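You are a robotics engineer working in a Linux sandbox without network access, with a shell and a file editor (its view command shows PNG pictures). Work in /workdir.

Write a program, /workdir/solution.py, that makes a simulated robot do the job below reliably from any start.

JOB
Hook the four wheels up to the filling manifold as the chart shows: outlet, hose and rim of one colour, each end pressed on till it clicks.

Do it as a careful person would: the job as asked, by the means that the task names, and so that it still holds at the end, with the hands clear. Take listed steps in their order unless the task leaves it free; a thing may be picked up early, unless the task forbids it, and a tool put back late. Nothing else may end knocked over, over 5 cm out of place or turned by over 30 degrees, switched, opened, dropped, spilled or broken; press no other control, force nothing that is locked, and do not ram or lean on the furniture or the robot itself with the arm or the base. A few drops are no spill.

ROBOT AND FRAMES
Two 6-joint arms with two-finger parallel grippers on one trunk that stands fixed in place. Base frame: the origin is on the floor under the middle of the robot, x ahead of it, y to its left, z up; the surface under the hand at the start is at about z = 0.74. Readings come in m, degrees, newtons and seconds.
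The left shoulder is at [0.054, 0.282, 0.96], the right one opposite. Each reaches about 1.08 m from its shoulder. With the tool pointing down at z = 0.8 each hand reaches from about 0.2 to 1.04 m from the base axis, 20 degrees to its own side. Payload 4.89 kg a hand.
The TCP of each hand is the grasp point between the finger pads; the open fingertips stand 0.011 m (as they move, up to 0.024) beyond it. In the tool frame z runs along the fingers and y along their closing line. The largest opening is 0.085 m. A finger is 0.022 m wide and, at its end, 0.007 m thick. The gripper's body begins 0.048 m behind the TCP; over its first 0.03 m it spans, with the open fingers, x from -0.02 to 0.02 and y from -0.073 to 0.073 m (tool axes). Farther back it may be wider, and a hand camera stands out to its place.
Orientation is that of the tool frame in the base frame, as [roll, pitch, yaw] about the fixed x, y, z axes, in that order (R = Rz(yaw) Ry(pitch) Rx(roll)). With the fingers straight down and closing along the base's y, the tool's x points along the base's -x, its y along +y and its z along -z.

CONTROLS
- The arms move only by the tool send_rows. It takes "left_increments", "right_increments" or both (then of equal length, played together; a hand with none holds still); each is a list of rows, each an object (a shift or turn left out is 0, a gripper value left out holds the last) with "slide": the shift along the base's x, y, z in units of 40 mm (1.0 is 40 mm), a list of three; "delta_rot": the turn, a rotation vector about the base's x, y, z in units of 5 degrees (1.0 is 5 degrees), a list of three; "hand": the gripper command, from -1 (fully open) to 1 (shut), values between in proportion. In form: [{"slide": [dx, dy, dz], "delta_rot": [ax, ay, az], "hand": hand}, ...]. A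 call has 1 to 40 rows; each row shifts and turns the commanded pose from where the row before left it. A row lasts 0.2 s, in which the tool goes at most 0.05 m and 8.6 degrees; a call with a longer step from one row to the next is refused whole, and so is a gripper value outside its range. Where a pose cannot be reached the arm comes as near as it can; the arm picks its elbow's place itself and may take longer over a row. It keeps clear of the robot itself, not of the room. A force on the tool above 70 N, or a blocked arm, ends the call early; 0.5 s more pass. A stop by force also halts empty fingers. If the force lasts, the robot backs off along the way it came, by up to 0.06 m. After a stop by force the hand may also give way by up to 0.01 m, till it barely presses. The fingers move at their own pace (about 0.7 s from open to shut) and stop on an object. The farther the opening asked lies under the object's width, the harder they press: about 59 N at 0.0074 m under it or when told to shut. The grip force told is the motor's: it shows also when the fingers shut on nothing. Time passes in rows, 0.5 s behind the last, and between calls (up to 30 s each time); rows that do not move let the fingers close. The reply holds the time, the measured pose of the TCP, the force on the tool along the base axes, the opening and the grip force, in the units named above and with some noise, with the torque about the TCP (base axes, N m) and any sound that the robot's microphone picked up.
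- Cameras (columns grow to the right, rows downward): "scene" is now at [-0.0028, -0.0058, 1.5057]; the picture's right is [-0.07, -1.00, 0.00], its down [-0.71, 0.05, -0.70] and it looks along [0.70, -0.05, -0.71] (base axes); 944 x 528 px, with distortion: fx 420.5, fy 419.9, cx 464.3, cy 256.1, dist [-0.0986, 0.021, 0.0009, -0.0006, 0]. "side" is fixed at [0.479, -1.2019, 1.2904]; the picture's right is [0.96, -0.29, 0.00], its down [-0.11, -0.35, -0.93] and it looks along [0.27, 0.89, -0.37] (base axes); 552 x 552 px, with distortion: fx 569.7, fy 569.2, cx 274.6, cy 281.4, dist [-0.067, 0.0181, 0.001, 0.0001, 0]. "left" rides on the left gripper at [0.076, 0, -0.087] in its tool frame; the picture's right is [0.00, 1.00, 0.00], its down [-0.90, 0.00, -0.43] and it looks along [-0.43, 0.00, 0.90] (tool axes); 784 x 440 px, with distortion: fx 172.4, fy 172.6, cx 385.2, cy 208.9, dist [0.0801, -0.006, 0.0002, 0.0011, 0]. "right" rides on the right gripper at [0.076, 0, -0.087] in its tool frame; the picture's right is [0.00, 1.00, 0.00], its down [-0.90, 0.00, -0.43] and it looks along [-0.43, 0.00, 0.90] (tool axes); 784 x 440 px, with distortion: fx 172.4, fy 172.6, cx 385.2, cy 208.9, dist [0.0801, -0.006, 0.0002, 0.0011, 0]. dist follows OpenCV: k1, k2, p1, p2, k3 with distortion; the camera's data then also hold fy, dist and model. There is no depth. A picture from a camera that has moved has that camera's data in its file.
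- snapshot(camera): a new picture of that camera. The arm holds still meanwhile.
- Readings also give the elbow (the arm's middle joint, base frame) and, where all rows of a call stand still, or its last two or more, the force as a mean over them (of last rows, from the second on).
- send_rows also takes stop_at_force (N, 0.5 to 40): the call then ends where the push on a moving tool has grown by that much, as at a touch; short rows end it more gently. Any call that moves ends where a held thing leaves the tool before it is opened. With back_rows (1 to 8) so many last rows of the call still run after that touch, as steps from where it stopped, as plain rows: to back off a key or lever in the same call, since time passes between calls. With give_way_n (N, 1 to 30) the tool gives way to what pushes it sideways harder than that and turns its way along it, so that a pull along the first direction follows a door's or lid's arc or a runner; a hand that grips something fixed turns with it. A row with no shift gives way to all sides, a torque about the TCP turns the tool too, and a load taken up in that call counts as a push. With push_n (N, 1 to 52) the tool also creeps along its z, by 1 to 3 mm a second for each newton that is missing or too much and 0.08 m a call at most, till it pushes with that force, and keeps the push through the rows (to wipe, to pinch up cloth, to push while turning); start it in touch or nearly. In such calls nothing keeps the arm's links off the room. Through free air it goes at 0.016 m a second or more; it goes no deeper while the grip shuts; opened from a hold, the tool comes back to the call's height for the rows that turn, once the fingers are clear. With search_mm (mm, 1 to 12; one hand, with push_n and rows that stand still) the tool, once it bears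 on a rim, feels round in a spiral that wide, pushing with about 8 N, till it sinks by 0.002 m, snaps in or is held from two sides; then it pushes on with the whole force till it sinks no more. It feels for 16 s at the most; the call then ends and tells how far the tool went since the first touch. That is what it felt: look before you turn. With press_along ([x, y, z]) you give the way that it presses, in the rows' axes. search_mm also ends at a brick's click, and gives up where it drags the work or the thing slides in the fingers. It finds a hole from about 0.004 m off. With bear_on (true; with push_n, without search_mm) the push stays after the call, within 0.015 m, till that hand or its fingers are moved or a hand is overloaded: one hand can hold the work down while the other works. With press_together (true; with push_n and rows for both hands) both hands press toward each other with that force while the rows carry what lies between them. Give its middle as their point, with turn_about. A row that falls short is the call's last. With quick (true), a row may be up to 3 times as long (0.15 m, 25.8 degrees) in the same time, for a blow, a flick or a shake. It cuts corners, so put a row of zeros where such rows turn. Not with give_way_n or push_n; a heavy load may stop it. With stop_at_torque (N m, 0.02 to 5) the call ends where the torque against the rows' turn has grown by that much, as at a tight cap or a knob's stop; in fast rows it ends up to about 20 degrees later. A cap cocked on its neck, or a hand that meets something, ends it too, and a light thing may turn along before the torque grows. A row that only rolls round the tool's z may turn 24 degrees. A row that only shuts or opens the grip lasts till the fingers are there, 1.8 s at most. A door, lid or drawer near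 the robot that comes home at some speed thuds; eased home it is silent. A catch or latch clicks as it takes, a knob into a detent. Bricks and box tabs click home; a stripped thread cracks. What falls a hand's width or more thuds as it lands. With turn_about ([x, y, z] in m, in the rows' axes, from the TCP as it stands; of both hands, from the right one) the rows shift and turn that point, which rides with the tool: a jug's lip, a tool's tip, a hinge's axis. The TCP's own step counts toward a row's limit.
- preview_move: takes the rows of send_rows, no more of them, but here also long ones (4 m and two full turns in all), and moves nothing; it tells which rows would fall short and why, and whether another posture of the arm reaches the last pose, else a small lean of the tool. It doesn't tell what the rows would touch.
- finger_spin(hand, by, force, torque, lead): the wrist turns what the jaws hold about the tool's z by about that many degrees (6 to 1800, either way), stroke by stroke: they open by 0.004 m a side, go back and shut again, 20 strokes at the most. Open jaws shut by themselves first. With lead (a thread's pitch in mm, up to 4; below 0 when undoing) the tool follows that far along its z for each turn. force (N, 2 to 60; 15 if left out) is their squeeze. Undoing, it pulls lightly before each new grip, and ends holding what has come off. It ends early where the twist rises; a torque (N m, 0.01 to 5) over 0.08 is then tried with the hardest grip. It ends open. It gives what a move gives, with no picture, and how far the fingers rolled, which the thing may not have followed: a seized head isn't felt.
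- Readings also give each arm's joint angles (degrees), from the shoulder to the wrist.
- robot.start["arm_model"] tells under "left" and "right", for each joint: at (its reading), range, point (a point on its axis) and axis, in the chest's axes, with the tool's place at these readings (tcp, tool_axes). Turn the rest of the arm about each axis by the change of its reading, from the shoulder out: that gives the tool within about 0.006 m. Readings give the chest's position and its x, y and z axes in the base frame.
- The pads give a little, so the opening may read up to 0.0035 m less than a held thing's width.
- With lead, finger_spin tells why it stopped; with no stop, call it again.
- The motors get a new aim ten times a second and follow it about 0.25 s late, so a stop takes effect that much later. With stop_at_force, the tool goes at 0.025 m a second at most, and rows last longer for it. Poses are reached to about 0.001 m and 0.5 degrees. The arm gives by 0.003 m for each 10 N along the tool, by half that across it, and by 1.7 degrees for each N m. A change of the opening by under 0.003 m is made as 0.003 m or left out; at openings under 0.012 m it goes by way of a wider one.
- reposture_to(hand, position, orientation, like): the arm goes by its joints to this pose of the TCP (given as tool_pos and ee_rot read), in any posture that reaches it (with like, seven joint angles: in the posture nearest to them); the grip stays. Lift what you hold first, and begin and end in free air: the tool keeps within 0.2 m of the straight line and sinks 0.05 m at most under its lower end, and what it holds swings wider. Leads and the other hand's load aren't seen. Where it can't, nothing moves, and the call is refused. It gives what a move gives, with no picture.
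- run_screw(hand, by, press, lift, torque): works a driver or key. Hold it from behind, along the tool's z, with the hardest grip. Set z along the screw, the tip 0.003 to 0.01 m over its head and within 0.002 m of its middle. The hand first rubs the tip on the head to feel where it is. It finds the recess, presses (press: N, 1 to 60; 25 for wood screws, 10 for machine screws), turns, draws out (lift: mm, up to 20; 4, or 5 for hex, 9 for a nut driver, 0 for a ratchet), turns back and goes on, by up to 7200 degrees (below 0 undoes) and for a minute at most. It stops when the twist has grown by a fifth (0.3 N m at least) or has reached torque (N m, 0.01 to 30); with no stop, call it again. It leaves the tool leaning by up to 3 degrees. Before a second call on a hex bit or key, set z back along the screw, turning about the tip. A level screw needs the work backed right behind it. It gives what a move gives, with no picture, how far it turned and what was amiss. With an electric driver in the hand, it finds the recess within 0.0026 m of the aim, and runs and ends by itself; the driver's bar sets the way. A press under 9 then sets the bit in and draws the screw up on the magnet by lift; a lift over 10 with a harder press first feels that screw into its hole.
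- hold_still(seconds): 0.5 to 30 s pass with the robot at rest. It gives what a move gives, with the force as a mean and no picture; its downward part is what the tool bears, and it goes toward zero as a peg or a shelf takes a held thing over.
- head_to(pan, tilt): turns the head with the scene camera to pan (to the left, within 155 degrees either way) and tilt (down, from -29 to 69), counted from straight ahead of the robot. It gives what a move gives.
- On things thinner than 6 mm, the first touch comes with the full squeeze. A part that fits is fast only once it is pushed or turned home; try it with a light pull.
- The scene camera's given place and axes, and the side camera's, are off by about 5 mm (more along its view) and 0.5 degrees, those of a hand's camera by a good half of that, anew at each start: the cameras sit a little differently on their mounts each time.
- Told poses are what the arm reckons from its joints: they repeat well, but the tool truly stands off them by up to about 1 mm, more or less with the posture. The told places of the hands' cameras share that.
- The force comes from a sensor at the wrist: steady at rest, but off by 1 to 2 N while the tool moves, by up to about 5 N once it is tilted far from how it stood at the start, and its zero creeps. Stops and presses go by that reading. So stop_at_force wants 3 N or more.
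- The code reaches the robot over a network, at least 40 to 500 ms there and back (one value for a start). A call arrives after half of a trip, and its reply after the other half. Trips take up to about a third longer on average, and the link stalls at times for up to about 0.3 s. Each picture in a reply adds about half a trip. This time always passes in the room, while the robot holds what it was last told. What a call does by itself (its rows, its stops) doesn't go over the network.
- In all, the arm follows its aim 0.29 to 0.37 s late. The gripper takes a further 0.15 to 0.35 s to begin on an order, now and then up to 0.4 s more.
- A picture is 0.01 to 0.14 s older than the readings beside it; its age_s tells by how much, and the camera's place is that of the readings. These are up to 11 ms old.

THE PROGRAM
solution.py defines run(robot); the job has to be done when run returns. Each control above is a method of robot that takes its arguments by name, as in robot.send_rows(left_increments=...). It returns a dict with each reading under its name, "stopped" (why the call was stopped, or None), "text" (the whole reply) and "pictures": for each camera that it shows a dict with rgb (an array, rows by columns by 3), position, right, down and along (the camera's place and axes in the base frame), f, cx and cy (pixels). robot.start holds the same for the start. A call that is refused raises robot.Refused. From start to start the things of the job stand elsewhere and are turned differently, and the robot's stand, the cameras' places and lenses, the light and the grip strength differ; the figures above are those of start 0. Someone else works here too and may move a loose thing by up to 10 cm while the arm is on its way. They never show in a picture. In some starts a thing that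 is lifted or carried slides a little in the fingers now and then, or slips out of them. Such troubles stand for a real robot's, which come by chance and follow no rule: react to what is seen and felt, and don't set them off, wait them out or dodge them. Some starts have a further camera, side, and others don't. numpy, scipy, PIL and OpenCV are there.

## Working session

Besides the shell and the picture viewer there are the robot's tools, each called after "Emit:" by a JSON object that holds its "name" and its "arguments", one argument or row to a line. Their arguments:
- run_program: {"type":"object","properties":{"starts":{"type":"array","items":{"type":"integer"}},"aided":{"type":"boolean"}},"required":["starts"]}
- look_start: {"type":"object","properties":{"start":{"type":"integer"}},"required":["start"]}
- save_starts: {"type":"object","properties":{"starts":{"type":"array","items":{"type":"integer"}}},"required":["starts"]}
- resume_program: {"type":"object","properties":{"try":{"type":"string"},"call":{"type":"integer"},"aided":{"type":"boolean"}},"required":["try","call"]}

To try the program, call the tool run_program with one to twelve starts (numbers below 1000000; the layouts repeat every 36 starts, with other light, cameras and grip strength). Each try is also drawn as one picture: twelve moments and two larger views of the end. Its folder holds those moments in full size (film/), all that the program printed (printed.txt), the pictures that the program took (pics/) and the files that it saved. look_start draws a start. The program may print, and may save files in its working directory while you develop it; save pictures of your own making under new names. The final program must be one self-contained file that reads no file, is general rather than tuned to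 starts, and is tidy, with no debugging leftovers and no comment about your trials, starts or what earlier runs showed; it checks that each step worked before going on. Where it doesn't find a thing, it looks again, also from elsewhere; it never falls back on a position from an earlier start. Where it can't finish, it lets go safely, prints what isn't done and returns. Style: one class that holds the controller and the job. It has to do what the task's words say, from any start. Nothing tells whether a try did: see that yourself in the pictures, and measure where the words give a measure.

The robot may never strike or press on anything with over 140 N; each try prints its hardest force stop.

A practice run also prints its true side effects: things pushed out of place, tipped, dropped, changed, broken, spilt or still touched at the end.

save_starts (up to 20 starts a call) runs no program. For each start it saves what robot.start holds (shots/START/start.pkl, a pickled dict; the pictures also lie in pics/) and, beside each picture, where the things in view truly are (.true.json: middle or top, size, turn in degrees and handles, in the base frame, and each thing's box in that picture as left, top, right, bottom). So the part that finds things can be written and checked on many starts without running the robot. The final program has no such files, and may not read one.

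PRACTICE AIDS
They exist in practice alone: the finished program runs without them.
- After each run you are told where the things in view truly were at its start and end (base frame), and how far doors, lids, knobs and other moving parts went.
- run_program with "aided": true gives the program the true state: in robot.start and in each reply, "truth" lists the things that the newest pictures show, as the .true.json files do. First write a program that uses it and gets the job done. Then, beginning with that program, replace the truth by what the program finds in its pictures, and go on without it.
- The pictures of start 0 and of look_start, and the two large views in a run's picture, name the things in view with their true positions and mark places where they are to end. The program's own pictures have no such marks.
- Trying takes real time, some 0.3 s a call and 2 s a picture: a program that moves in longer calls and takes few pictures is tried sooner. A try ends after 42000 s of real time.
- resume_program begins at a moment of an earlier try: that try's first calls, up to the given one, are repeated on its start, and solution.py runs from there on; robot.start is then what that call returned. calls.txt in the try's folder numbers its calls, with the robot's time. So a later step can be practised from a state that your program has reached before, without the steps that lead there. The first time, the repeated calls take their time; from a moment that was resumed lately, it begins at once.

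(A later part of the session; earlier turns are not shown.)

```bash
cd /workdir && sed -n 620,1100p solution.py
```

```text
    gap = fit.middle[2] - rest_height(fit.kind, fit.axis)
    if 0.002 < abs(gap) < 0.01:
        resting = fit_fitting(patches, fit.colour, fit.kind, fit.middle, fit.axis, resting=True)
        fit = resting if gap < 0 or resting.misfit < fit.misfit + 0.03 else fit
    if gap < 0.01 and abs(fit.axis[2]) < 0.35:
        flat = fit_fitting(patches, fit.colour, fit.kind, fit.middle, unit(fit.axis * (1, 1, 0)),
                           (0.004, 1e-6, 0.004, 1e-5, 0.3), resting=True)
        if flat.misfit < fit.misfit + (0.1 if fit.axis[2] > 0 else 0.02) or abs(fit.axis[2]) < 0.07:
            return flat
    return fit


def best_fit(fits):
    return min(fits, key=lambda fit: fit.misfit)


def settled(patches, fit):
    """A hose end fitted anew after each view is allowed its own small error of aim."""
    solids = fitting_solids(fit.colour, fit.kind, fit.middle, fit.axis)
    for patch in patches:
        sight = fit.middle - patch.view.place
        aside = np.array(across(unit(sight)))
        x, _ = fit_solids(lambda x: [(points + x @ aside, values) for points, values in solids],
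                          [patch], [0.001, 0.001], rounds=3)
        x = x / max(1, np.linalg.norm(x) / (0.006 * np.linalg.norm(sight)))
        patch.uv = patch.uv + project(patch.view, fit.middle) - project(patch.view, fit.middle + x @ aside)
    return fit_fitting(patches, fit.colour, fit.kind, fit.middle, fit.axis)


def likely_axes(views, scene, colour, middle):
    """Some directions in which a hose end about a place may point, from where paint shows behind it."""
    tails = middle + DIRECTIONS[:, None] * np.array([-0.05, -0.04, -0.033, -0.028, -0.008, 0.008, 0.03])[:, None]
    paint = seen_at(views, [view.paint[colour] * hose_pixels(view, scene, colour) for view in views], tails)
    score = paint @ [0.4, 0.6, 0.8, 0.6, 0.5, 0.5, -0.5]
    score[middle[2] - 0.02 * np.abs(DIRECTIONS[:, 2]) < TABLE - 0.002] -= 1
    axes = []
    while len(axes) < 8:
        axes.append(DIRECTIONS[score.argmax()])
        score[DIRECTIONS @ axes[-1] > 0.9] = -9
    return axes


def fittings_near(views, scene, colour, middle, kinds):
    """The hose ends of some kinds that fit well about a place, whichever way they point."""
    views = sorted(views, key=lambda view: np.linalg.norm(view.place - middle))
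    first, *axes = likely_axes(views, scene, colour, middle)
    around, fits = fitting_patches(views, scene, colour, middle)[:4], []
    for kind in kinds if len(around) > 1 else ():
        axes.sort(key=lambda axis: misfit_of(fitting_solids(colour, kind, middle, axis), around))
        rough = best_fit(fit_fitting(around, colour, kind, middle, axis) for axis in [first] + axes[:2])
        if (colour, kind) == ("yellow", "chuck"):
            rough = best_fit([rough, fit_fitting(around, colour, kind, rough.middle - 0.008 * rough.axis, rough.axis)])
        patches = fitting_patches(views, scene, colour, rough.middle, rough.axis)[:7]
        patches.sort(key=lambda patch: misfit_of(fitting_solids(colour, kind, rough.middle, rough.axis), [patch]))
        if len(patches) > 1 and rough.misfit < GOOD_FIT + 0.2:
            clear = patches[:len(patches) - len(patches) // 4]
            fit = rested(clear, settled(clear, fit_fitting(clear, colour, kind, rough.middle, rough.axis)))
            fit.misfit = misfit_of(fitting_solids(colour, kind, fit.middle, fit.axis), patches)
            fits.append(fit)
    return [fit for fit in fits if fit.misfit < GOOD_FIT]


def find_fittings(views, scene, colour, points, thickness):
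    """The loose ends of a hose, from the thick places among its points, the low ones first."""
    thick = (thickness > 0.0095) & (thickness < 0.026) & (clearance(scene, points) > -0.02)
    for socket, top in scene.sockets.items():
        thick &= np.linalg.norm(points - top - 0.015 * UP * (socket in scene.on), axis=1) > 0.02
    points = points[thick]
    weights = (thickness[thick] - 0.0085) ** 2 * np.where(points[:, 2] < TABLE + 0.035, 1, 0.05)
    kinds, fits, best = [kind for kind in FITTING if (colour, kind) not in scene.on], [], []
    for _ in range(8):
        if len(points) < 2 or sum(fit.misfit < GOOD_FIT - 0.1 for fit in best) == len(kinds):
            break
        near = np.linalg.norm(points[:, None] - points, axis=-1) < 0.012
        group = near[(near @ weights).argmax()]
        middle = np.average(points[group], 0, weights[group])
        rest = np.linalg.norm(points - middle, axis=1) > 0.024
        points, weights = points[rest], weights[rest]
        fits += fittings_near(views, scene, colour, middle, kinds)
        pairs = [pair for pair in permutations(fits, 2)
                 if pair[0].kind != pair[1].kind and np.linalg.norm(pair[0].middle - pair[1].middle) > 0.018]
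        best = min([[fit] for fit in fits] + pairs, default=[],
                   key=lambda choice: sum(fit.misfit - GOOD_FIT for fit in choice))
    return best


def refit(view, scene, fit):
    """A hose end fitted anew in one close view, keeping its depth and slope; None if it is gone or the other end."""
    toward = view.place - fit.middle if abs(fit.axis[2]) > 0.4 else None
    spread = (0.003, 0.0001, 0.003, 0.003, 0.1)
    for _ in range(2):
        patches = fitting_patches([view], scene, fit.colour, fit.middle, fit.axis)
        if not patches:
            return None
        fit = fit_fitting(patches, fit.colour, fit.kind, fit.middle, fit.axis, spread, toward)
    other = fitting_solids(fit.colour, other_end(fit.kind), fit.middle, fit.axis)
    return fit if fit.misfit < min(GOOD_FIT + 0.1, misfit_of(other, patches) + 0.03) else None


def held_pose(view, fit, held):
    """Where a hose end has slid to between the fingers, in the tool frame; as it was taken if something hides it.

    Only a strip down its middle counts, since its flanks lie in the shade of the pads.
    """
    position, rotation = view.tool
    middle, axis = position + rotation @ held.middle, rotation @ held.axis

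    def solids(slide):
        return fitting_solids(fit.colour, fit.kind, middle + slide * axis, axis)

    in_shade = [np.minimum(3.5 * view.paint[colour], 1) for colour in (fit.colour, "yellow")]
    strip = cone(middle, axis, -0.036, 0.026, 0.003)
    patch = patch_around(view, strip, in_shade, view.open * outline_mask(view.value.shape, [project(view, strip)]))
    if not patch:
        return held
    if fit.colour != "yellow":
        patch.ground[:, 1] = patch.shown[:, 1]
    rough = min(np.linspace(-0.012, 0.012, 13), key=lambda slide: misfit_of(solids(slide), [patch]))
    x, misfit = fit_solids(lambda x: solids(rough + x[0]), [patch], [0.003])
    return Record(middle=held.middle + (rough + x[0]) * held.axis, axis=held.axis) if misfit < 0.6 else held


def is_bare(views, scene, colour, kind):
    """Whether the views show a socket without the coloured grip that would stand on it."""
    points, balance = seated_middle(scene, colour, kind) + np.array([[0], [0.005]]) * UP, 0
    for view in views:
        uv = project(view, points)
        paint = {name: np.minimum(2 * sample(image, uv), 1) for name, image in view.paint.items()}
        bare = np.maximum(1 - sum(paint.values()), 0)
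        balance += np.mean(sample(hose_pixels(view, scene, colour), uv) * (bare - paint[colour]))
    return balance > 0.75


def clings(view, opening):
    """Whether paint shows in front of a finger pad, as it does when a hose hangs on the finger."""
    position, rotation = view.tool
    pad = block_points(gripper_blocks(opening)[0], 0.02)
    outlines = [project(view, position + pad * (1, side, 1) @ rotation.T) for side in (1, -1)]
    pads = cv2.erode(outline_mask(view.value.shape, outlines).astype(np.uint8), np.ones((5, 5)))
    return max(((paint > 0.5) * pads).sum() for paint in view.paint.values()) > 80


# ---------------------------------------------------------------- the arms

def leaning(azimuth, lean):
    """The tool pointing down with its camera looking toward an azimuth, leaning that way by some degrees."""
    return turn(UP, azimuth) @ turn((0, 1, 0), -lean) @ np.diag([-1.0, 1.0, -1.0])


def posture(hand, position, rotation):
    """The arm at a pose: its wrist angles, the middles of its wrist joints and the reach it has to spare."""
    side, z = SIDE[hand], rotation[:, 2]
    last = position - 0.2418 * z
    from_base = last - (0.06, 0.42 * side, 0.96)
    heading = azimuth_of(from_base) + side * np.degrees(np.arcsin(min(0.134 / np.hypot(*from_base[:2]), 1)))
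    ahead, left = level(heading), level(heading + 90)
    link = unit(np.cross(z, left))
    middle = last - 0.1 * link
    span = np.hypot((from_base - 0.1 * link) @ ahead, middle[2] - 0.96)
    angles = np.degrees([np.radians(heading), np.arctan2(link[2], link @ ahead), np.arcsin(z @ left),
                         np.arctan2(np.cross(link, rotation[:, 0]) @ z, -link @ rotation[:, 0])])
    return Record(angles=angles, joints=np.array([last, middle, middle + 0.127 * side * left]), spare=0.817 - span)


def wrist_rotation(angles):
    """The tool's rotation at the wrist angles that posture gives."""
    heading, pitch, sway, roll = angles
    return (Rotation.from_euler("ZYX", [heading, -pitch, sway], degrees=True).as_matrix()
            @ turn(UP, roll) @ np.diag([-1.0, 1.0, -1.0]))


def reachable(hand, position, rotation, spare=0.012):
    arm = posture(hand, position, rotation)
    _, pitch, sway, roll = arm.angles
    return arm.spare > spare and abs(pitch) < 95 and -72 < sway * SIDE[hand] < 51 and abs(roll) < 168


def within_reach(hand, pose):
    """The pose, drawn in toward the shoulder as far as the arm's reach asks."""
    position, rotation = pose
    inward = unit(np.array([0.06, 0.42 * SIDE[hand], position[2]]) - position)
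    for _ in range(60):
        if posture(hand, position, rotation).spare > 0.014:
            break
        position = position + 0.01 * inward
    return position, rotation


def between(hand, start, end, step):
    """Poses from one to another, a row apart, with the wrist's joints turning evenly."""
    first, last = posture(hand, *start).angles, posture(hand, *end).angles
    count = 1 + int(max(np.linalg.norm(end[0] - start[0]) / step, np.abs(last - first).sum() / ROW_TURN))
    return [(start[0] + (end[0] - start[0]) * part, wrist_rotation(first + (last - first) * part))
            for part in np.arange(1, count + 1) / count]


def path_through(hand, poses, step):
    """Poses a row apart that lead through some given ones."""
    return poses[:1] + [pose for start, end in zip(poses, poses[1:]) for pose in between(hand, start, end, step)]


def nearest(poses, pose):
    """The index of the one among some poses that is most like a given one."""
    return np.argmin([np.linalg.norm(position - pose[0]) + 0.05 * np.linalg.norm(rotation - pose[1])
                      for position, rotation in poses])


def rows_through(poses):
    return [{"slide": ((p1 - p0) / 0.04).tolist(),
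             "delta_rot": (Rotation.from_matrix(r1 @ r0.T).as_rotvec(degrees=True) / 5).tolist()}
            for (p0, r0), (p1, r1) in zip(poses, poses[1:])]


def grip_value(opening):
    return float(np.interp(opening, [0, 0.0195, 0.0405, OPEN], [1, 0.55, 0.05, -1]))


# ---------------------------------------------------------------- room for the gripper

@lru_cache
def gripper_points(opening):
    return np.vstack([block_points(block, 0.009) for block in gripper_blocks(opening)])


def placed(pose, points):
    return pose[0] + points @ pose[1].T


def moved(pose, offset):
    return pose[0] + offset, pose[1]


def count_inside(blocks, poses, points, margin=0.005):
    """How many of the points lie in or close to some blocks of the tool, in any of some poses."""
    x, y, z = np.array([(points - position) @ rotation for position, rotation in poses]).T
    inside = np.zeros(x.shape, bool)
    for one, other in np.array(blocks):
        part = np.clip((z - one[0]) / (other[0] - one[0]), 0, 1)
        near_z, x0, x1, y0, y1 = (start + part * (end - start) for start, end in zip(one, other))
        inside |= np.max([np.abs(z - near_z), x0 - x, x - x1, y0 - y, y - y1], 0) < margin
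    return inside.any(1).sum()


def room_of(scene, poses, opening):
    """The least gap between the gripper in some poses and the things that do not give way."""
    return clearance(scene, np.vstack([placed(pose, gripper_points(opening)) for pose in poses])).min()


def other_hoses(scene, colour):
    """Points on the other hoses and their loose ends. The tops of arches count thrice: they can hook the gripper."""
    points = [cloud for paint, cloud in scene.hoses.items() if paint != colour]
    points += 2 * [cloud[cloud[:, 2] > TABLE + 0.19] for cloud in points]
    points += [cone(fit.middle, fit.axis, start, end, radius - 0.003)[::4] for fit in scene.ends.values()
               if fit.colour != colour for start, end, radius, _ in FITTING[fit.kind].parts]
    return np.vstack(points)


def can_reach(scene, hand, poses):
    """Whether an arm gets to all these poses with its wrist clear of the table and the work."""
    if not all(reachable(hand, *pose) for pose in poses):
        return False
    joints = np.vstack([posture(hand, *pose).joints for pose in poses])
    return min(clearance(scene, joints).min(), joints[:, 2].min() - TABLE) > 0.08


def holding(held, place, azimuth, dip=90):
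    """The tool's pose with the held end at a place, its tip dipping by some degrees, its hose toward an azimuth."""
    cos, sin = np.cos(np.radians(dip)), np.sin(np.radians(dip))
    rotation = (frame(sin * DOWN - cos * level(azimuth), cos * DOWN + sin * level(azimuth))
                @ frame(held.axis, np.array([0, 0, 1.0])).T)
    return place - rotation @ held.middle, rotation


def facing(pose):
    """The azimuth toward which a pose leads the hose of a held end."""
    return azimuth_of(np.cross(DOWN, pose[1][:, 1]))


def in_tool(pose, fit):
    return Record(middle=(fit.middle - pose[0]) @ pose[1], axis=fit.axis @ pose[1])


def pivoted(held, degrees):
    """A held end as it would sit between the pads if it were tipped toward the palm about its ferrule."""
    axis = turn((0, 1, 0), degrees) @ held.axis
    return Record(middle=held.middle + 0.02 * (axis - held.axis), axis=axis)


def grasps_of(scene, fit):
    """The ways to take a hose end, the fingers slanting so that its tip stands free, or else a piece of hose."""
    slants, least_depth = ((90, 65, 45), 0.002) if fit.kind == "hose" else ((45, 55, 65, 75), 0.0055)
    own = scene.hoses[fit.colour]
    soft = np.vstack([other_hoses(scene, fit.colour), own[np.linalg.norm(own - fit.middle, axis=1) > 0.045]])
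    soft = soft[np.linalg.norm((soft - fit.middle)[:, :2], axis=1) < 0.2]
    up, sideways = across(fit.axis)
    options = []
    for slant, roll in product(slants, range(-180, 180, 12)):
        inward = -np.cos(np.radians(roll)) * up - np.sin(np.radians(roll)) * sideways
        rotation = frame(np.cos(np.radians(slant)) * fit.axis + np.sin(np.radians(slant)) * inward, fit.axis)
        corner = fit.middle + fit.axis * min(0, 0.016 - 0.022 * np.sin(np.radians(slant)))
        touching = corner - rotation @ (-0.011, 0, finger_reach(GRIP_WIDTH)), rotation
        for opening in (0.036, 0.027):
            lowest = min(placed(touching, gripper_points(width))[:, 2].min() for width in (opening, GRIP_WIDTH))
            depth = min(0.012, (lowest - TABLE - 0.0012) / max(-inward[2], 0.05))
            if depth < least_depth or inward[2] > 0.3:
                continue
            pose = moved(touching, inward * depth)
            way_in = [moved(pose, -inward * back) for back in (0, 0.012, 0.03, APPROACH)]
            room = room_of(scene, way_in[::2], opening)
            if room < 0.002:
                continue
            way_in += [moved(way_in[-1], rise * UP) for rise in (0.03, 0.07, 0.11, 0.15)]
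            tip = finger_reach(opening)
            jaws = [[(z, -0.011, 0.011, -opening / 2 - 0.008, opening / 2 + 0.008) for z in (tip, tip - 0.035)]]
            cost = (0.05 * abs(slant - slants[0]) + 400 * max(least_depth + 0.002 - depth, 0) + 0.6 * (opening < 0.03)
                    + 300 * max(0.008 - room, 0) + 0.5 * (1 + rotation[2, 2]) + 0.003 * abs(roll)
                    + count_inside(jaws, [pose], soft, 0.0035)
                    + 0.1 * count_inside(gripper_blocks(opening), way_in, soft))
            options.append(Record(pose=pose, inward=inward, opening=opening, slant=slant, cost=cost,
                                  held=in_tool(pose, fit)))
    return options


def lifted_off(grasp):
    return moved(grasp.pose, 0.01 * UP - 0.03 * grasp.inward)


def best_grasp(scene, hand, grasps, luck):
    """The cheapest of some grasps that a hand can reach. Luck adds to each cost, so that a second try differs."""
    for grasp in sorted(grasps, key=lambda grasp: grasp.cost + luck()):
        if can_reach(scene, hand, [grasp.pose, moved(grasp.pose, -APPROACH * grasp.inward)]):
            return grasp
    return None


def seatings_of(scene, fit, held, opening=LET_GO):
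    """The azimuths from which a held end can be pressed on and left again, with what each costs."""
    place, soft = seated_middle(scene, fit.colour, fit.kind), other_hoses(scene, fit.colour)
    options = []
    for azimuth in range(-130, 131, 10):
        pose = holding(held, place, azimuth)
        way = [pose, moved(pose, 0.035 * UP), moved(pose, 0.075 * UP), moved(pose, 0.015 * UP - 0.04 * level(azimuth))]
        room = room_of(scene, way[::3], opening)
        if room > 0.002:
            cost = 300 * max(0.005 - room, 0) + 0.08 * count_inside(gripper_blocks(opening), way, soft)
            options.append(Record(azimuth=azimuth, place=place, way=way, cost=cost))
    return options


# ---------------------------------------------------------------- leading a hose

def hose_length(scene, colour):
    outer = np.linalg.norm(scene.sockets[colour, "plug"] - scene.manifold.middle) > OUTLET_PITCH
    return OUTER_HOSE if outer else INNER_HOSE


def anchor_of(scene, colour):
    """The socket of the end that is on, for a hose that is begun; None for a loose one."""
    return next((scene.sockets[colour, kind] for kind in FITTING if (colour, kind) in scene.on), None)


def loose_ends(scene, colour):
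    """Where the paint stops at those ends of a hose that were found lying loose."""
    return [fit.middle + 0.01 * fit.axis for fit in scene.ends.values() if fit.colour == colour]


def runs_from(points, place):
    """How far along a traced hose its points lie from the one nearest to a place."""
    gaps = np.linalg.norm(points[:, None] - points, axis=-1)
    links = np.maximum(gaps * (gaps < 0.02), minimum_spanning_tree(gaps).toarray())
    return dijkstra(links, directed=False, indices=np.linalg.norm(points - place, axis=1).argmin())


def far_end(scene, colour, place):
    """The end of a loose hose that lies farther along it from a place."""
    ends = loose_ends(scene, colour)
    points = np.vstack([scene.hoses[colour], place] + ends)
    runs = runs_from(points, place)
    if len(ends) == 2:
        return ends[runs[-2:].argmax()]
    return points[np.argmax(runs * (runs < hose_length(scene, colour) + 0.08))]


def lies_on(upper, lower):
    """Whether one traced hose lies across another."""
    def count_over(points, others):
        offsets = points[:, None] - others[others[:, 2] < TABLE + 0.03]
        near = (np.linalg.norm(offsets[..., :2], axis=-1) < 0.011) & (np.abs(offsets[..., 2]) < 0.025)
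        return ((offsets[..., 2] * near).sum(1) > 0.003 * near.sum(1)).sum()

    return count_over(upper, lower) > max(2, 1.5 * count_over(lower, upper))


def astray(scene, colour):
    """Whether a hose lies over or among the manifold and the wheels."""
    points = scene.hoses[colour]
    behind = (points - scene.manifold.middle) @ scene.manifold.front < 0.015
    return (behind & (clearance(scene, points * (1, 1, 0) + (TABLE + 0.03) * UP) < 0.005)).sum() > 5


def landing_cost(scene, colour, spot):
    """How ill a spot suits a hose's free end. It belongs on the open strip in front of the manifold."""
    spot = at_height(spot, TABLE + 0.01)
    offset = spot - scene.manifold.middle
    before, room = offset @ scene.manifold.front, clearance(scene, spot)
    if not 0.02 < before < 0.18 or abs(offset @ scene.manifold.along) > 0.56 or room < 0.02:
        return np.inf
    gaps = [np.linalg.norm(fit.middle - spot) for fit in scene.ends.values() if fit.colour != colour]
    crowd = sum((np.linalg.norm(points - spot, axis=1) < 0.025).sum()
                for paint, points in scene.hoses.items() if paint != colour)
    return (50 * max(0.06 - room, 0) + (max(before - 0.1, 0) / 0.035) ** 2 + 0.04 * crowd
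            + sum(30 * max(0.045 - gap, 0) for gap in gaps))


def span_of(link, height):
    """How far off on the table the free end of a taut hose lies when its other end is held at a height."""
    return np.sqrt(max(link ** 2 - (height - TABLE - 0.01) ** 2, 0))


def towed(scene, link, free, places):
    """Where a hose's free end comes to lie when the hose is led through some places, and what that way costs.

    It costs to draw the end over things, and to push the hose together or swing it round while its end lies.
    """
    path = np.vstack([np.linspace(start, end, 1 + int(np.linalg.norm(end - start) / 0.025), endpoint=False)
                      for start, end in zip(places, places[1:])] + [places[-1]])
    track = []
    for place in path:
        offset = (free - place) * (1, 1, 0)
        offset *= min(1, span_of(link, place[2]) / (np.linalg.norm(offset) + 1e-9))
        free = at_height(place + offset, max(TABLE + 0.01, place[2] - link))
        track.append(free)
    track = np.array(track)
    chords = (track - path) / link
    flatness = np.linalg.norm(chords[:, :2], axis=1)
    caught = sum(clearance(scene, path + part * link * chords) < 0.005 for part in (0.7, 0.85, 1))
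    snags = np.linalg.norm(np.diff(track[:, :2], axis=0), axis=1) @ (caught * flatness)[1:]
    pushed = np.maximum(-np.diff(np.linalg.norm(chords, axis=1)), 0).sum()
    swung = np.abs(wrap(np.diff(azimuth_of(chords.T)))) @ (np.minimum(flatness[1:], flatness[:-1]) > 0.15)
    return free, 20 * snags + 48 * pushed ** 3 + (swung / 90) ** 2


def hoisting(scene, fit, free, link):
    """Places that lift a hose, taut, from where it is gripped until it hangs clear over where its free end lay.

    One that may be pinched under a tyre is lifted slack, so that it peels out instead of towing the wheel.
    """
    place, top = fit.middle, at_height(free, TABLE + link + 0.1)
    if not astray(scene, fit.colour) and clearance(scene, np.linspace(place, free, 20)).min() < 0:
        return [place + 0.45 * (top - place) + 0.06 * scene.manifold.front, top]
    return [at_height(top + np.cos(angle) * (place - top), place[2] + np.sin(angle) * (top[2] - place[2]))
            for angle in np.radians([22, 45, 68, 90])]


def lowering(landing, place, link):
    """Places that set a hanging hose's free end down on a spot and lay the hose, taut, toward a place."""
    foot, toward = at_height(landing, TABLE + 0.01), unit((place - landing) * (1, 1, 0))
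    angles = np.linspace(np.pi / 2, np.arcsin((place[2] - foot[2]) / link), 5)[:-1]
    arc = [foot + link * (np.cos(angle) * toward + np.sin(angle) * UP) for angle in angles]
    return [foot + (link + 0.09) * UP] + arc


def bearing(scene, offset):
    """The azimuth of an offset, counted from the manifold's front."""
    return wrap(azimuth_of(offset) - azimuth_of(scene.manifold.front))


def sweeping(scene, anchor, start, end, radius, height):
    """Places that swing a hose round the end that is on, by the front, from one place toward another."""
    polar = [(bearing(scene, offset), min(np.hypot(*offset[:2]), radius)) for offset in (start - anchor, end - anchor)]
    return [at_height(anchor + distance * level(azimuth_of(scene.manifold.front) + angle), height)
            for angle, distance in np.linspace(*polar, 2 + int(abs(polar[1][0] - polar[0][0]) / 25))]


def turned_to(anchor, places, azimuths):
    """For each place the azimuth between two given ones that faces an anchor best."""
    return [np.clip(azimuth_of(anchor - place), min(azimuths), max(azimuths)) for place in places]


def way_of(places, azimuths, dips):
    """Places, each with an azimuth and a dip; those given run evenly from the first place to the last."""
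```

```bash
cd /workdir && sed -n 1100,1480p solution.py
```

```text
    """Places, each with an azimuth and a dip; those given run evenly from the first place to the last."""
    at = np.linspace(1, 0, len(places))[::-1]
    return list(zip(places, *(np.interp(at, np.linspace(0, 1, len(values)), values) for values in (azimuths, dips))))


def trails_of(scene, hand, fit):
    """The ways for a hose's first end to its socket: dragging the hose along, or hanging it up and laying it anew.

    The free end follows the way that the hand faces by some part of the angle between them.
    """
    colour, front = fit.colour, scene.manifold.front
    over, link = at_height(scene.sockets[colour, fit.kind], CARRY), hose_length(scene, colour) - 0.027
    free, span = far_end(scene, colour, fit.middle), span_of(link, CARRY)
    hoist = hoisting(scene, fit, free, link)
    trails = [Record(lift=[at_height(fit.middle, CARRY - 0.04)], carry=[over + before * front], follows=0.1,
                     cost=before) for before in (0.09, 0.13, 0.17)]
    for azimuth in range(-180, 180, 6):
        spot, _ = within_reach(hand, (at_height(over + span * level(azimuth), TABLE + link + 0.04), leaning(0, 0)))
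        if 0.02 < (spot - scene.manifold.middle) @ front < 0.18:
            trails.append(Record(lift=hoist, carry=lowering(spot, over, link),
                                 follows=0.1 + 0.045 / span, cost=2.5))
    onward = bearing(scene, scene.sockets[colour, other_end(fit.kind)] - over)
    for trail in trails:
        landing, cost = towed(scene, link, free, [fit.middle] + trail.lift + trail.carry + [over])
        trail.azimuth = azimuth_of(landing - over)
        trail.radius = (span + np.linalg.norm((landing - over)[:2])) / 2
        trail.cost += cost + max(abs(bearing(scene, landing - over) - onward) - 130, 0) / 25
    return trails


def arch_cost(scene, colour, socket, landing):
    """How ill a hose lies that runs from a socket to its free end on the table."""
    arch = np.linspace(at_height(socket, CARRY), at_height(landing, TABLE + 0.01), 20)[1:15]
    gaps = np.linalg.norm(arch[:, None] - other_hoses(scene, colour), axis=-1)
    return 100 * max(0.012 - clearance(scene, arch).min(), 0) + 0.2 * (gaps < 0.015).any(1).sum()


def layings_of(scene, piece, free):
    """The ways to lay a hose that is held by a piece out straight, with its free end in front of the manifold."""
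    manifold, colour, length = scene.manifold, piece.colour, hose_length(scene, piece.colour)
    anchor, layings = anchor_of(scene, colour), []
    if anchor is not None:
        run = length + 0.03 - piece.beyond
        radius, height = (np.interp(run, (0.08, 0.15, 0.22, 0.28, 0.35, 0.5), values) for values in
                          ((0.04, 0.105, 0.15, 0.21, 0.28, 0.43), (0.16, 0.145, 0.08, 0.025, 0.014, 0.014)))
        for angle in range(-180, 180, 6):
            place = at_height(anchor + radius * level(angle), TABLE + height)
            sweep = sweeping(scene, anchor, piece.middle, place, 0.55 * run, CARRY + min(piece.beyond, 0.4 * run))
            cost = landing_cost(scene, colour, anchor + (length - 0.06) * level(angle))
            carry = sweep[1:] if piece.beyond > 0.1 else sweep[1:-1]
            layings.append(Record(lift=sweep[:1], carry=carry, place=place, azimuth=wrap(angle + 180), cost=cost))
        return [laying for laying in layings if np.isfinite(laying.cost)]
    link = length + 0.035 - piece.beyond
    ends = np.array([fit.middle for fit in scene.ends.values() if fit.colour != colour]).reshape(-1, 3)
    lying, hoist = cKDTree(other_hoses(scene, colour)), hoisting(scene, piece, free, link)
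    lines = (0.07, 0.095, 0.12) if piece.beyond < OVERHANG else (0.07,)
    for before, along, sign in product(lines, np.arange(-0.48, 0.49, 0.06), (1, -1)):
        place = at_height(manifold.middle + before * manifold.front + along * manifold.along, TABLE + 0.014)
        toward = sign * manifold.along
        near_cost = landing_cost(scene, colour, place - piece.beyond * toward)
        low = CARRY - 0.04 + piece.beyond
        dragged = [at_height(piece.middle, low)], [at_height(place + 0.15 * toward, low)], 0
        touchdown = place + (link + 0.08 - piece.beyond / 2) * toward - max(before - 0.09, 0) * manifold.front
        hung = hoist, lowering(touchdown, place, link), 0.5
        for lift, carry, cost in (dragged, hung) if np.isfinite(near_cost) else ():
            landing, towing = towed(scene, link, free, [piece.middle] + lift + carry + [place])
            line = np.linspace(place, landing + 0.02 * unit(landing - place), 20)
            cost += (near_cost + towing + landing_cost(scene, colour, line[-1])
                     + 20 * (link - (landing - place) @ toward) + 0.4 * (lying.query(line)[0] < 0.018).sum()
                     + 100 * np.maximum(0.035 - np.linalg.norm(line[:, None] - ends, axis=-1).min(0), 0).sum())
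            layings.append(Record(lift=lift, carry=carry, place=place, azimuth=azimuth_of(toward), cost=cost))
    return [laying for laying in layings if np.isfinite(laying.cost)]


# ---------------------------------------------------------------- plans

def turn_of(scene, colour):
    """How long a hose may wait. One that is begun goes first, then one that lies in the way.

    The others fill the row of outlets from its middle, so that no outlet is left between two hoses.
    """
    if anchor_of(scene, colour) is not None:
        return BEGUN
    taken = [scene.sockets[paint, "plug"] for paint, _ in scene.on] or [scene.manifold.middle]
    apart = np.linalg.norm(taken - scene.sockets[colour, "plug"], axis=1).min() > 1.2 * OUTLET_PITCH
    return 6 * (hose_length(scene, colour) == OUTER_HOSE) + 13 * apart + IN_THE_WAY * astray(scene, colour)


def ranked_tasks(scene):
    """A rank for each end to put on and each hose to lay anew. A hose that covers or crowds another may go first."""
    turns = {colour: turn_of(scene, colour) for colour, kind in ENDS if (colour, kind) not in scene.on}
    pairs = list(permutations(turns, 2))
    covering = [(one, other) for one, other in pairs if lies_on(scene.hoses[one], scene.hoses[other])]
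    crowding = [(one, other) for one, other in pairs for end in loose_ends(scene, other)
                if (np.linalg.norm(scene.hoses[one] - end, axis=1) < 0.03).any()]
    ranks = {}
    for colour, rank in turns.items():
        delay = 12 * any(other == colour for _, other in covering)
        ranks.update({end: rank + delay for end in scene.ends if end[0] == colour})
        hindered = [turns[other] + delay / 6 for one, other in covering + crowding if one == colour]
        own = min(rank, IN_THE_WAY) if astray(scene, colour) else rank
        ranks[colour, "hose"] = 4 + min([own + delay] + hindered)
    return ranks


def cheapest(scene, plans):
    """The plan that costs least once its ways are turned into poses that the arm can reach; None if there is none."""
    best = Record(cost=np.inf)
    for plan in sorted(plans, key=lambda plan: plan.cost)[:200]:
        if plan.cost >= best.cost:
            break
        wanted = [holding(plan.grasp.held, *step) for step in plan.lift + plan.carry]
        poses = [within_reach(plan.hand, pose) for pose in wanted]
        if can_reach(scene, plan.hand, poses) and room_of(scene, poses, GRIP_WIDTH) > 0:
            path = path_through(plan.hand, poses + [plan.goal], 0.03)
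            plan.cost += (8 * sum(np.linalg.norm(pose[0] - aim[0]) for pose, aim in zip(poses, wanted))
                          + 0.08 * count_inside(gripper_blocks(GRIP_WIDTH), path, other_hoses(scene, plan.fit.colour)))
            plan.lift, plan.carry = poses[:len(plan.lift)], poses[len(plan.lift):]
            best = min(best, plan, key=lambda plan: plan.cost)
    return best if np.isfinite(best.cost) else None


def press_plan(scene, fit, luck):
    """The cheapest way to bring a hose end to its socket."""
    grasps, anchor = grasps_of(scene, fit), anchor_of(scene, fit.colour)
    trails = {hand: trails_of(scene, hand, fit) if anchor is None else [] for hand in SIDE}
    socket, plans = scene.sockets[fit.colour, fit.kind], []

    @lru_cache(None)
    def lying(radius, azimuth):
        landing = socket + radius * level(azimuth)
        return landing, landing_cost(scene, fit.colour, landing) + arch_cost(scene, fit.colour, socket, landing)

    for hand, slant in product(SIDE, sorted({grasp.slant for grasp in grasps})):
        grasp = best_grasp(scene, hand, [grasp for grasp in grasps if grasp.slant == slant], luck)
        for seating in seatings_of(scene, fit, grasp.held) if grasp else []:
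            if not can_reach(scene, hand, seating.way):
                continue
            azimuths, upright = (facing(grasp.pose), seating.azimuth), 90 - slant
            common = dict(hand=hand, fit=fit, grasp=grasp, seating=seating, goal=seating.way[2])
            cost = grasp.cost + seating.cost + luck() + 30 * max(0.04 - posture(hand, *seating.way[2]).spare, 0)
            for trail in trails[hand]:
                bend = wrap(seating.azimuth - trail.azimuth)
                landing, lying_cost = lying(round(trail.radius, 2), round(trail.azimuth + trail.follows * bend))
                plans.append(Record(**common, lift=way_of(trail.lift, azimuths[:1], [upright]), landing=landing,
                                    carry=way_of(trail.carry, azimuths[1:], [upright, 70]),
                                    cost=cost + trail.cost + lying_cost + (bend / 45) ** 2))
            for before in (0, 0.08) if anchor is not None else ():
                via = at_height(seating.place + before * scene.manifold.front, CARRY)
                sweep = sweeping(scene, anchor, fit.middle, via, hose_length(scene, fit.colour) - 0.12, CARRY)[:-1]
                turning = turned_to(anchor, sweep[1:], azimuths) + [seating.azimuth]
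                bend = wrap(seating.azimuth - azimuth_of(anchor - seating.place))
                plans.append(Record(**common, lift=way_of(sweep[:1], azimuths[:1], [upright + 25]), landing=anchor,
                                    carry=way_of(sweep[1:] + [via], turning, [upright + 45, upright + 45, 90]),
                                    cost=cost + before + (bend / 80) ** 2))
    return cheapest(scene, plans)


def reseat_plan(scene, colour, kind, last_azimuth, luck):
    """The cheapest way to grip an end that stands in its socket by its ferrule, across the way it was last held.

    The pads then set it upright, and their lowest corners bear on its shoulder, so that it cannot slide.
    """
    scene = Record(**{**vars(scene), "on": scene.on - {(colour, kind)}})
    fit, axis = Record(colour=colour, kind=kind), unit([1, 0, 1])
    held = Record(axis=axis, middle=(0.011, 0, finger_reach(FERRULE_WIDTH)) - FITTING[kind].shoulder * axis)
    arch = scene.hoses[colour]
    arch = arch[np.linalg.norm((arch - scene.sockets[colour, kind])[:, :2], axis=1) > 0.025]
    opening = 0.056 if kind == "chuck" else LET_GO
    plans = [Record(hand=hand, fit=fit, seating=seating, opening=opening,
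                    cost=seating.cost + luck() + 4 * (level(seating.azimuth) @ level(last_azimuth)) ** 2
                    + 0.08 * count_inside(gripper_blocks(opening), seating.way, arch) - SIDE[hand] * seating.place[1])
             for hand, seating in product(SIDE, seatings_of(scene, fit, held, opening))
             if can_reach(scene, hand, seating.way)]
    return min(plans, key=lambda plan: plan.cost, default=None)


def can_let_go(scene, hand, pose):
    return can_reach(scene, hand, [pose]) and room_of(scene, [pose], LET_GO) > 0.004


def rest_below(scene, plan, pose):
    """The pose that lays what is held on the table under a low pose; None where there is no room for that."""
    place = at_height(placed(pose, plan.grasp.held.middle), TABLE + 0.014)
    rest = holding(plan.grasp.held, place, facing(pose), 0)
    suits = pose[0][2] < CARRY + 0.08 and landing_cost(scene, plan.fit.colour, place) < 4
    return rest if suits and can_let_go(scene, plan.hand, rest) else None


def laying_plans(scene, hand, piece, grasp, layings):
    """Plans that lay a hose down in each of some ways, with one hand and one grasp.

    What stands out of a loose hose beyond the hand must not fold under. A short part is raised for that; a long
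    one is set down while the hand backs away from it, and then pushed ahead.
    """
    plans, upright, loose = [], 90 - grasp.slant, anchor_of(scene, piece.colour) is None
    droops = loose and piece.beyond > OVERHANG
    raised = np.clip(400 * (piece.beyond - 0.06), 0, grasp.slant - 45) if loose and not droops else 0
    for laying in layings:
        goal = holding(grasp.held, laying.place, laying.azimuth, -raised / 3)
        if can_let_go(scene, hand, goal):
            azimuths, low = (facing(grasp.pose), laying.azimuth), laying.place + (0.015 if droops else 0.04) * UP
            backing = [laying.place + 0.9 * piece.beyond * UP, low + 0.6 * piece.beyond * level(laying.azimuth)]
            carry = way_of(laying.carry + backing * int(droops) + [low], azimuths[1:] if loose else azimuths,
                           [upright, upright - raised, -raised])
            cost = (grasp.cost + laying.cost + 14 * piece.beyond / hose_length(scene, piece.colour)
                    + 100 * (piece.beyond - OVERHANG) * droops + abs(azimuths[1] - azimuths[0]) / 360
                    + 50 * max(0.09 - np.linalg.norm((laying.place - piece.middle)[:2]), 0))
            plans.append(Record(hand=hand, fit=piece, grasp=grasp, goal=goal, cost=cost,
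                                lift=way_of(laying.lift, azimuths[:1], [upright]), carry=carry))
    return plans


def pieces_of(scene, colour):
    """Straight pieces of a hose that might be gripped. Each points to the nearest free end, some way beyond it."""
    points, anchor, ends = scene.hoses[colour], anchor_of(scene, colour), loose_ends(scene, colour)
    if len(points) < 10:
        return []
    length, pieces = hose_length(scene, colour), []
    ways = [runs_from(points, end) for end in ends]
    if anchor is not None:
        ways.append(length + 0.05 - runs_from(points, anchor + 0.02 * UP))
    elif len(ends) == 1:
        ways.append(length + 0.06 - ways[0])
    elif not ends:
        one = far_end(scene, colour, points.mean(0))
        ways = [runs_from(points, end) for end in (one, far_end(scene, colour, one))]
    for way, beyond in product(ways, np.arange(0.06, 0.52 * length if anchor is None else length - 0.07, 0.03)):
        near = np.abs(way - beyond) < 0.016
        if near.sum() >= 4 and np.ptp(points[near], axis=0).max() < 0.045:
            middle = points[near].mean(0)
            axis = unit((beyond - way[near]) @ (points[near] - middle))
            if middle[2] < TABLE + 0.008:
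                middle, axis = at_height(middle, TABLE + HOSE_WIDTH / 2), unit(axis * (1, 1, 0))
            pieces.append(Record(colour=colour, kind="hose", middle=middle, axis=axis, beyond=beyond))
    return [piece for piece in pieces if all(np.linalg.norm(piece.middle - end) > 0.04 for end in ends)]


def shift_plan(scene, colour, luck):
    """The cheapest way to take a hose by a piece near its end and lay it out in front of the manifold."""
    plans = []
    for piece in pieces_of(scene, colour):
        grasps = grasps_of(scene, piece)
        chosen = {hand: best_grasp(scene, hand, grasps, luck) for hand in SIDE}
        if any(chosen.values()):
            layings = layings_of(scene, piece, far_end(scene, colour, piece.middle + piece.beyond * piece.axis))
            for laying in layings:
                laying.cost += luck()
            plans += [plan for hand, grasp in chosen.items() if grasp
                      for plan in laying_plans(scene, hand, piece, grasp, layings)]
    return cheapest(scene, plans)


# ---------------------------------------------------------------- the job

class WheelHookUp:
    """Drives the robot through the job: look over the table, put one hose end on, look again."""

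    STATIONS = [((0.55, 0.22), 25), ((0.69, 0.14), 15), ((0.82, 0.22), -5), ((0.74, 0.45), 5)]
    FURTHER_STATIONS = [((0.82, 0.4), -10), ((0.77, 0.13), 0), ((0.62, 0.36), 25)]
    RESTING, PARKING = ((0.68, 0.22), 15), ((0.52, 0.66), 0)
    MOST_STEPS = 30

    # The tries at a socket: the degrees by which the end is taken to be tipped in the hand, and the mm to feel round.
    TRIES = {"plug": [(0, 3), (7, 3), (0, 5), (-6, 3), (12, 3)], "chuck": [(0, 5), (7, 5), (-7, 5)]}

    def __init__(self, robot):
        self.robot = robot
        self.reading = robot.start
        self.mounts = {}
        self.told_places = {}
        for hand in SIDE:
            picture = robot.start["pictures"][hand]
            self.told_places[hand] = (picture["position"] - self.pose(hand)[0]) @ tool_rotation(picture)
        self.scene = Record(manifold=None, wheels={}, sockets={}, on=set(), hoses={}, ends={})
        self.pressed = {}
        self.snaps = 0
        self.setbacks = Counter()
        self.random = np.random.default_rng(0)

    # ---- moving and feeling

    def pose(self, hand):
        return (np.array(self.reading[hand + "_tool_pos"]),
                Rotation.from_euler("xyz", self.reading[hand + "_ee_rot"], degrees=True).as_matrix())

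    def height(self, hand):
        return self.reading[hand + "_tool_pos"][2]

    def width(self, hand):
        return self.reading[hand + "_gripper_width"]

    def force(self, hand):
        return np.array(self.reading.get(hand + "_mean force", self.reading[hand + "_force"]))

    def force_at_rest(self, hand):
        self.send({hand: [{}] * 3})
        return self.force(hand)

    def send(self, rows, **options):
        """Plays rows, given by hand, and tells whether they ran to their end."""
        count = max(map(len, rows.values()))
        padded = {hand + "_increments": own + [{}] * (count - len(own)) for hand, own in rows.items()}
        for first in range(0, count, 40):
            part = {name: own[first:first + 40] for name, own in padded.items()}
            self.reading = self.robot.send_rows(**part, **options)
            self.snaps += "snap" in self.reading["text"]
            if self.reading["stopped"]:
                return False
        return True

    def rows_to(self, hand, poses, step=ROW_SHIFT, opening=None):
        rows = rows_through(path_through(hand, [self.pose(hand), *poses], step)) + [{}]
        if opening is not None:
            rows[0]["hand"] = grip_value(opening)
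        return rows

    def go(self, hand, *poses, step=ROW_SHIFT, opening=None, **options):
        return self.send({hand: self.rows_to(hand, poses, step, opening)}, **options)

    def shift(self, hand, offset):
        """Moves the hand's aim by a small offset, whatever it presses on."""
        count = 1 + int(np.linalg.norm(offset) / 0.005)
        return self.send({hand: [{"slide": (offset / count / 0.04).tolist()}] * count + [{}] * 3})

    def grip(self, hand, opening):
        self.send({hand: [{"hand": grip_value(opening)}]})

    def holds(self, plan):
        expected = HOSE_WIDTH - 0.001 if plan.fit.kind == "hose" else GRIP_WIDTH + 0.001
        return abs(self.width(plan.hand) - expected) < 0.0028

    def travel_height(self):
        """A height for the hands that is clear of the arches of the hoses."""
        finished = [colour for colour in PAINT if all((colour, kind) in self.pressed for kind in FITTING)]
        return TABLE + 0.28 + 0.08 * any(hose_length(self.scene, colour) == OUTER_HOSE for colour in finished)

    def aloft(self, hand, pose):
        return within_reach(hand, (at_height(pose[0], max(self.travel_height(), pose[0][2])), pose[1]))

    def station(self, hand, place, lean):
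        """The pose at travelling height over a place, mirrored for the right hand."""
        return self.aloft(hand, (np.array([place[0], place[1] * SIDE[hand], 0]), leaning(0, lean)))

    def go_both(self, place, lean):
        self.send({hand: self.rows_to(hand, [self.station(hand, place, lean)], opening=OPEN) for hand in SIDE})

    def withdraw(self, hand):
        """Lifts the empty hand out of the work, slipping aside if a hose catches it, and takes it to its own side."""
        for limit, azimuth in product((5, 10), (180, 90 * SIDE[hand], -90 * SIDE[hand], 0)):
            if self.go(hand, self.aloft(hand, self.pose(hand)), stop_at_force=limit):
                break
            self.go(hand, moved(self.pose(hand), 0.03 * DOWN + 0.07 * level(azimuth)), stop_at_force=limit)
        self.go(hand, self.station(hand, *self.RESTING))

    # ---- looking

    def picture(self, hand):
        return self.robot.snapshot(camera=hand)["pictures"][hand]

    def look(self, hand):
        return make_view(self.picture(hand), self.mounts[hand], self.told_places[hand], self.width(hand))

    def look_round(self, stations):
        """The views of both hands from some stations, which shift a little once something has gone amiss."""
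        pictures = {hand: [] for hand in SIDE}
        for place, lean in stations:
            aside = self.random.uniform((-0.05, -0.01), (0.01, 0.05)) if any(self.setbacks.values()) else 0
            self.go_both(np.array(place) + aside, lean)
            for hand in SIDE:
                pictures[hand].append(self.picture(hand))
        self.mounts = self.mounts or {hand: camera_mount(pictures[hand]) for hand in SIDE}
        return [make_view(picture, self.mounts[hand], self.told_places[hand], OPEN)
                for hand in SIDE for picture in pictures[hand]]

    def survey(self):
        """Looks over the table, from further places if anything is missing, and tells whether the sockets are known."""
        views = []
        for stations in (self.STATIONS, self.FURTHER_STATIONS):
            views += self.look_round(stations)
            all_sockets = self.find_sockets(views)
```

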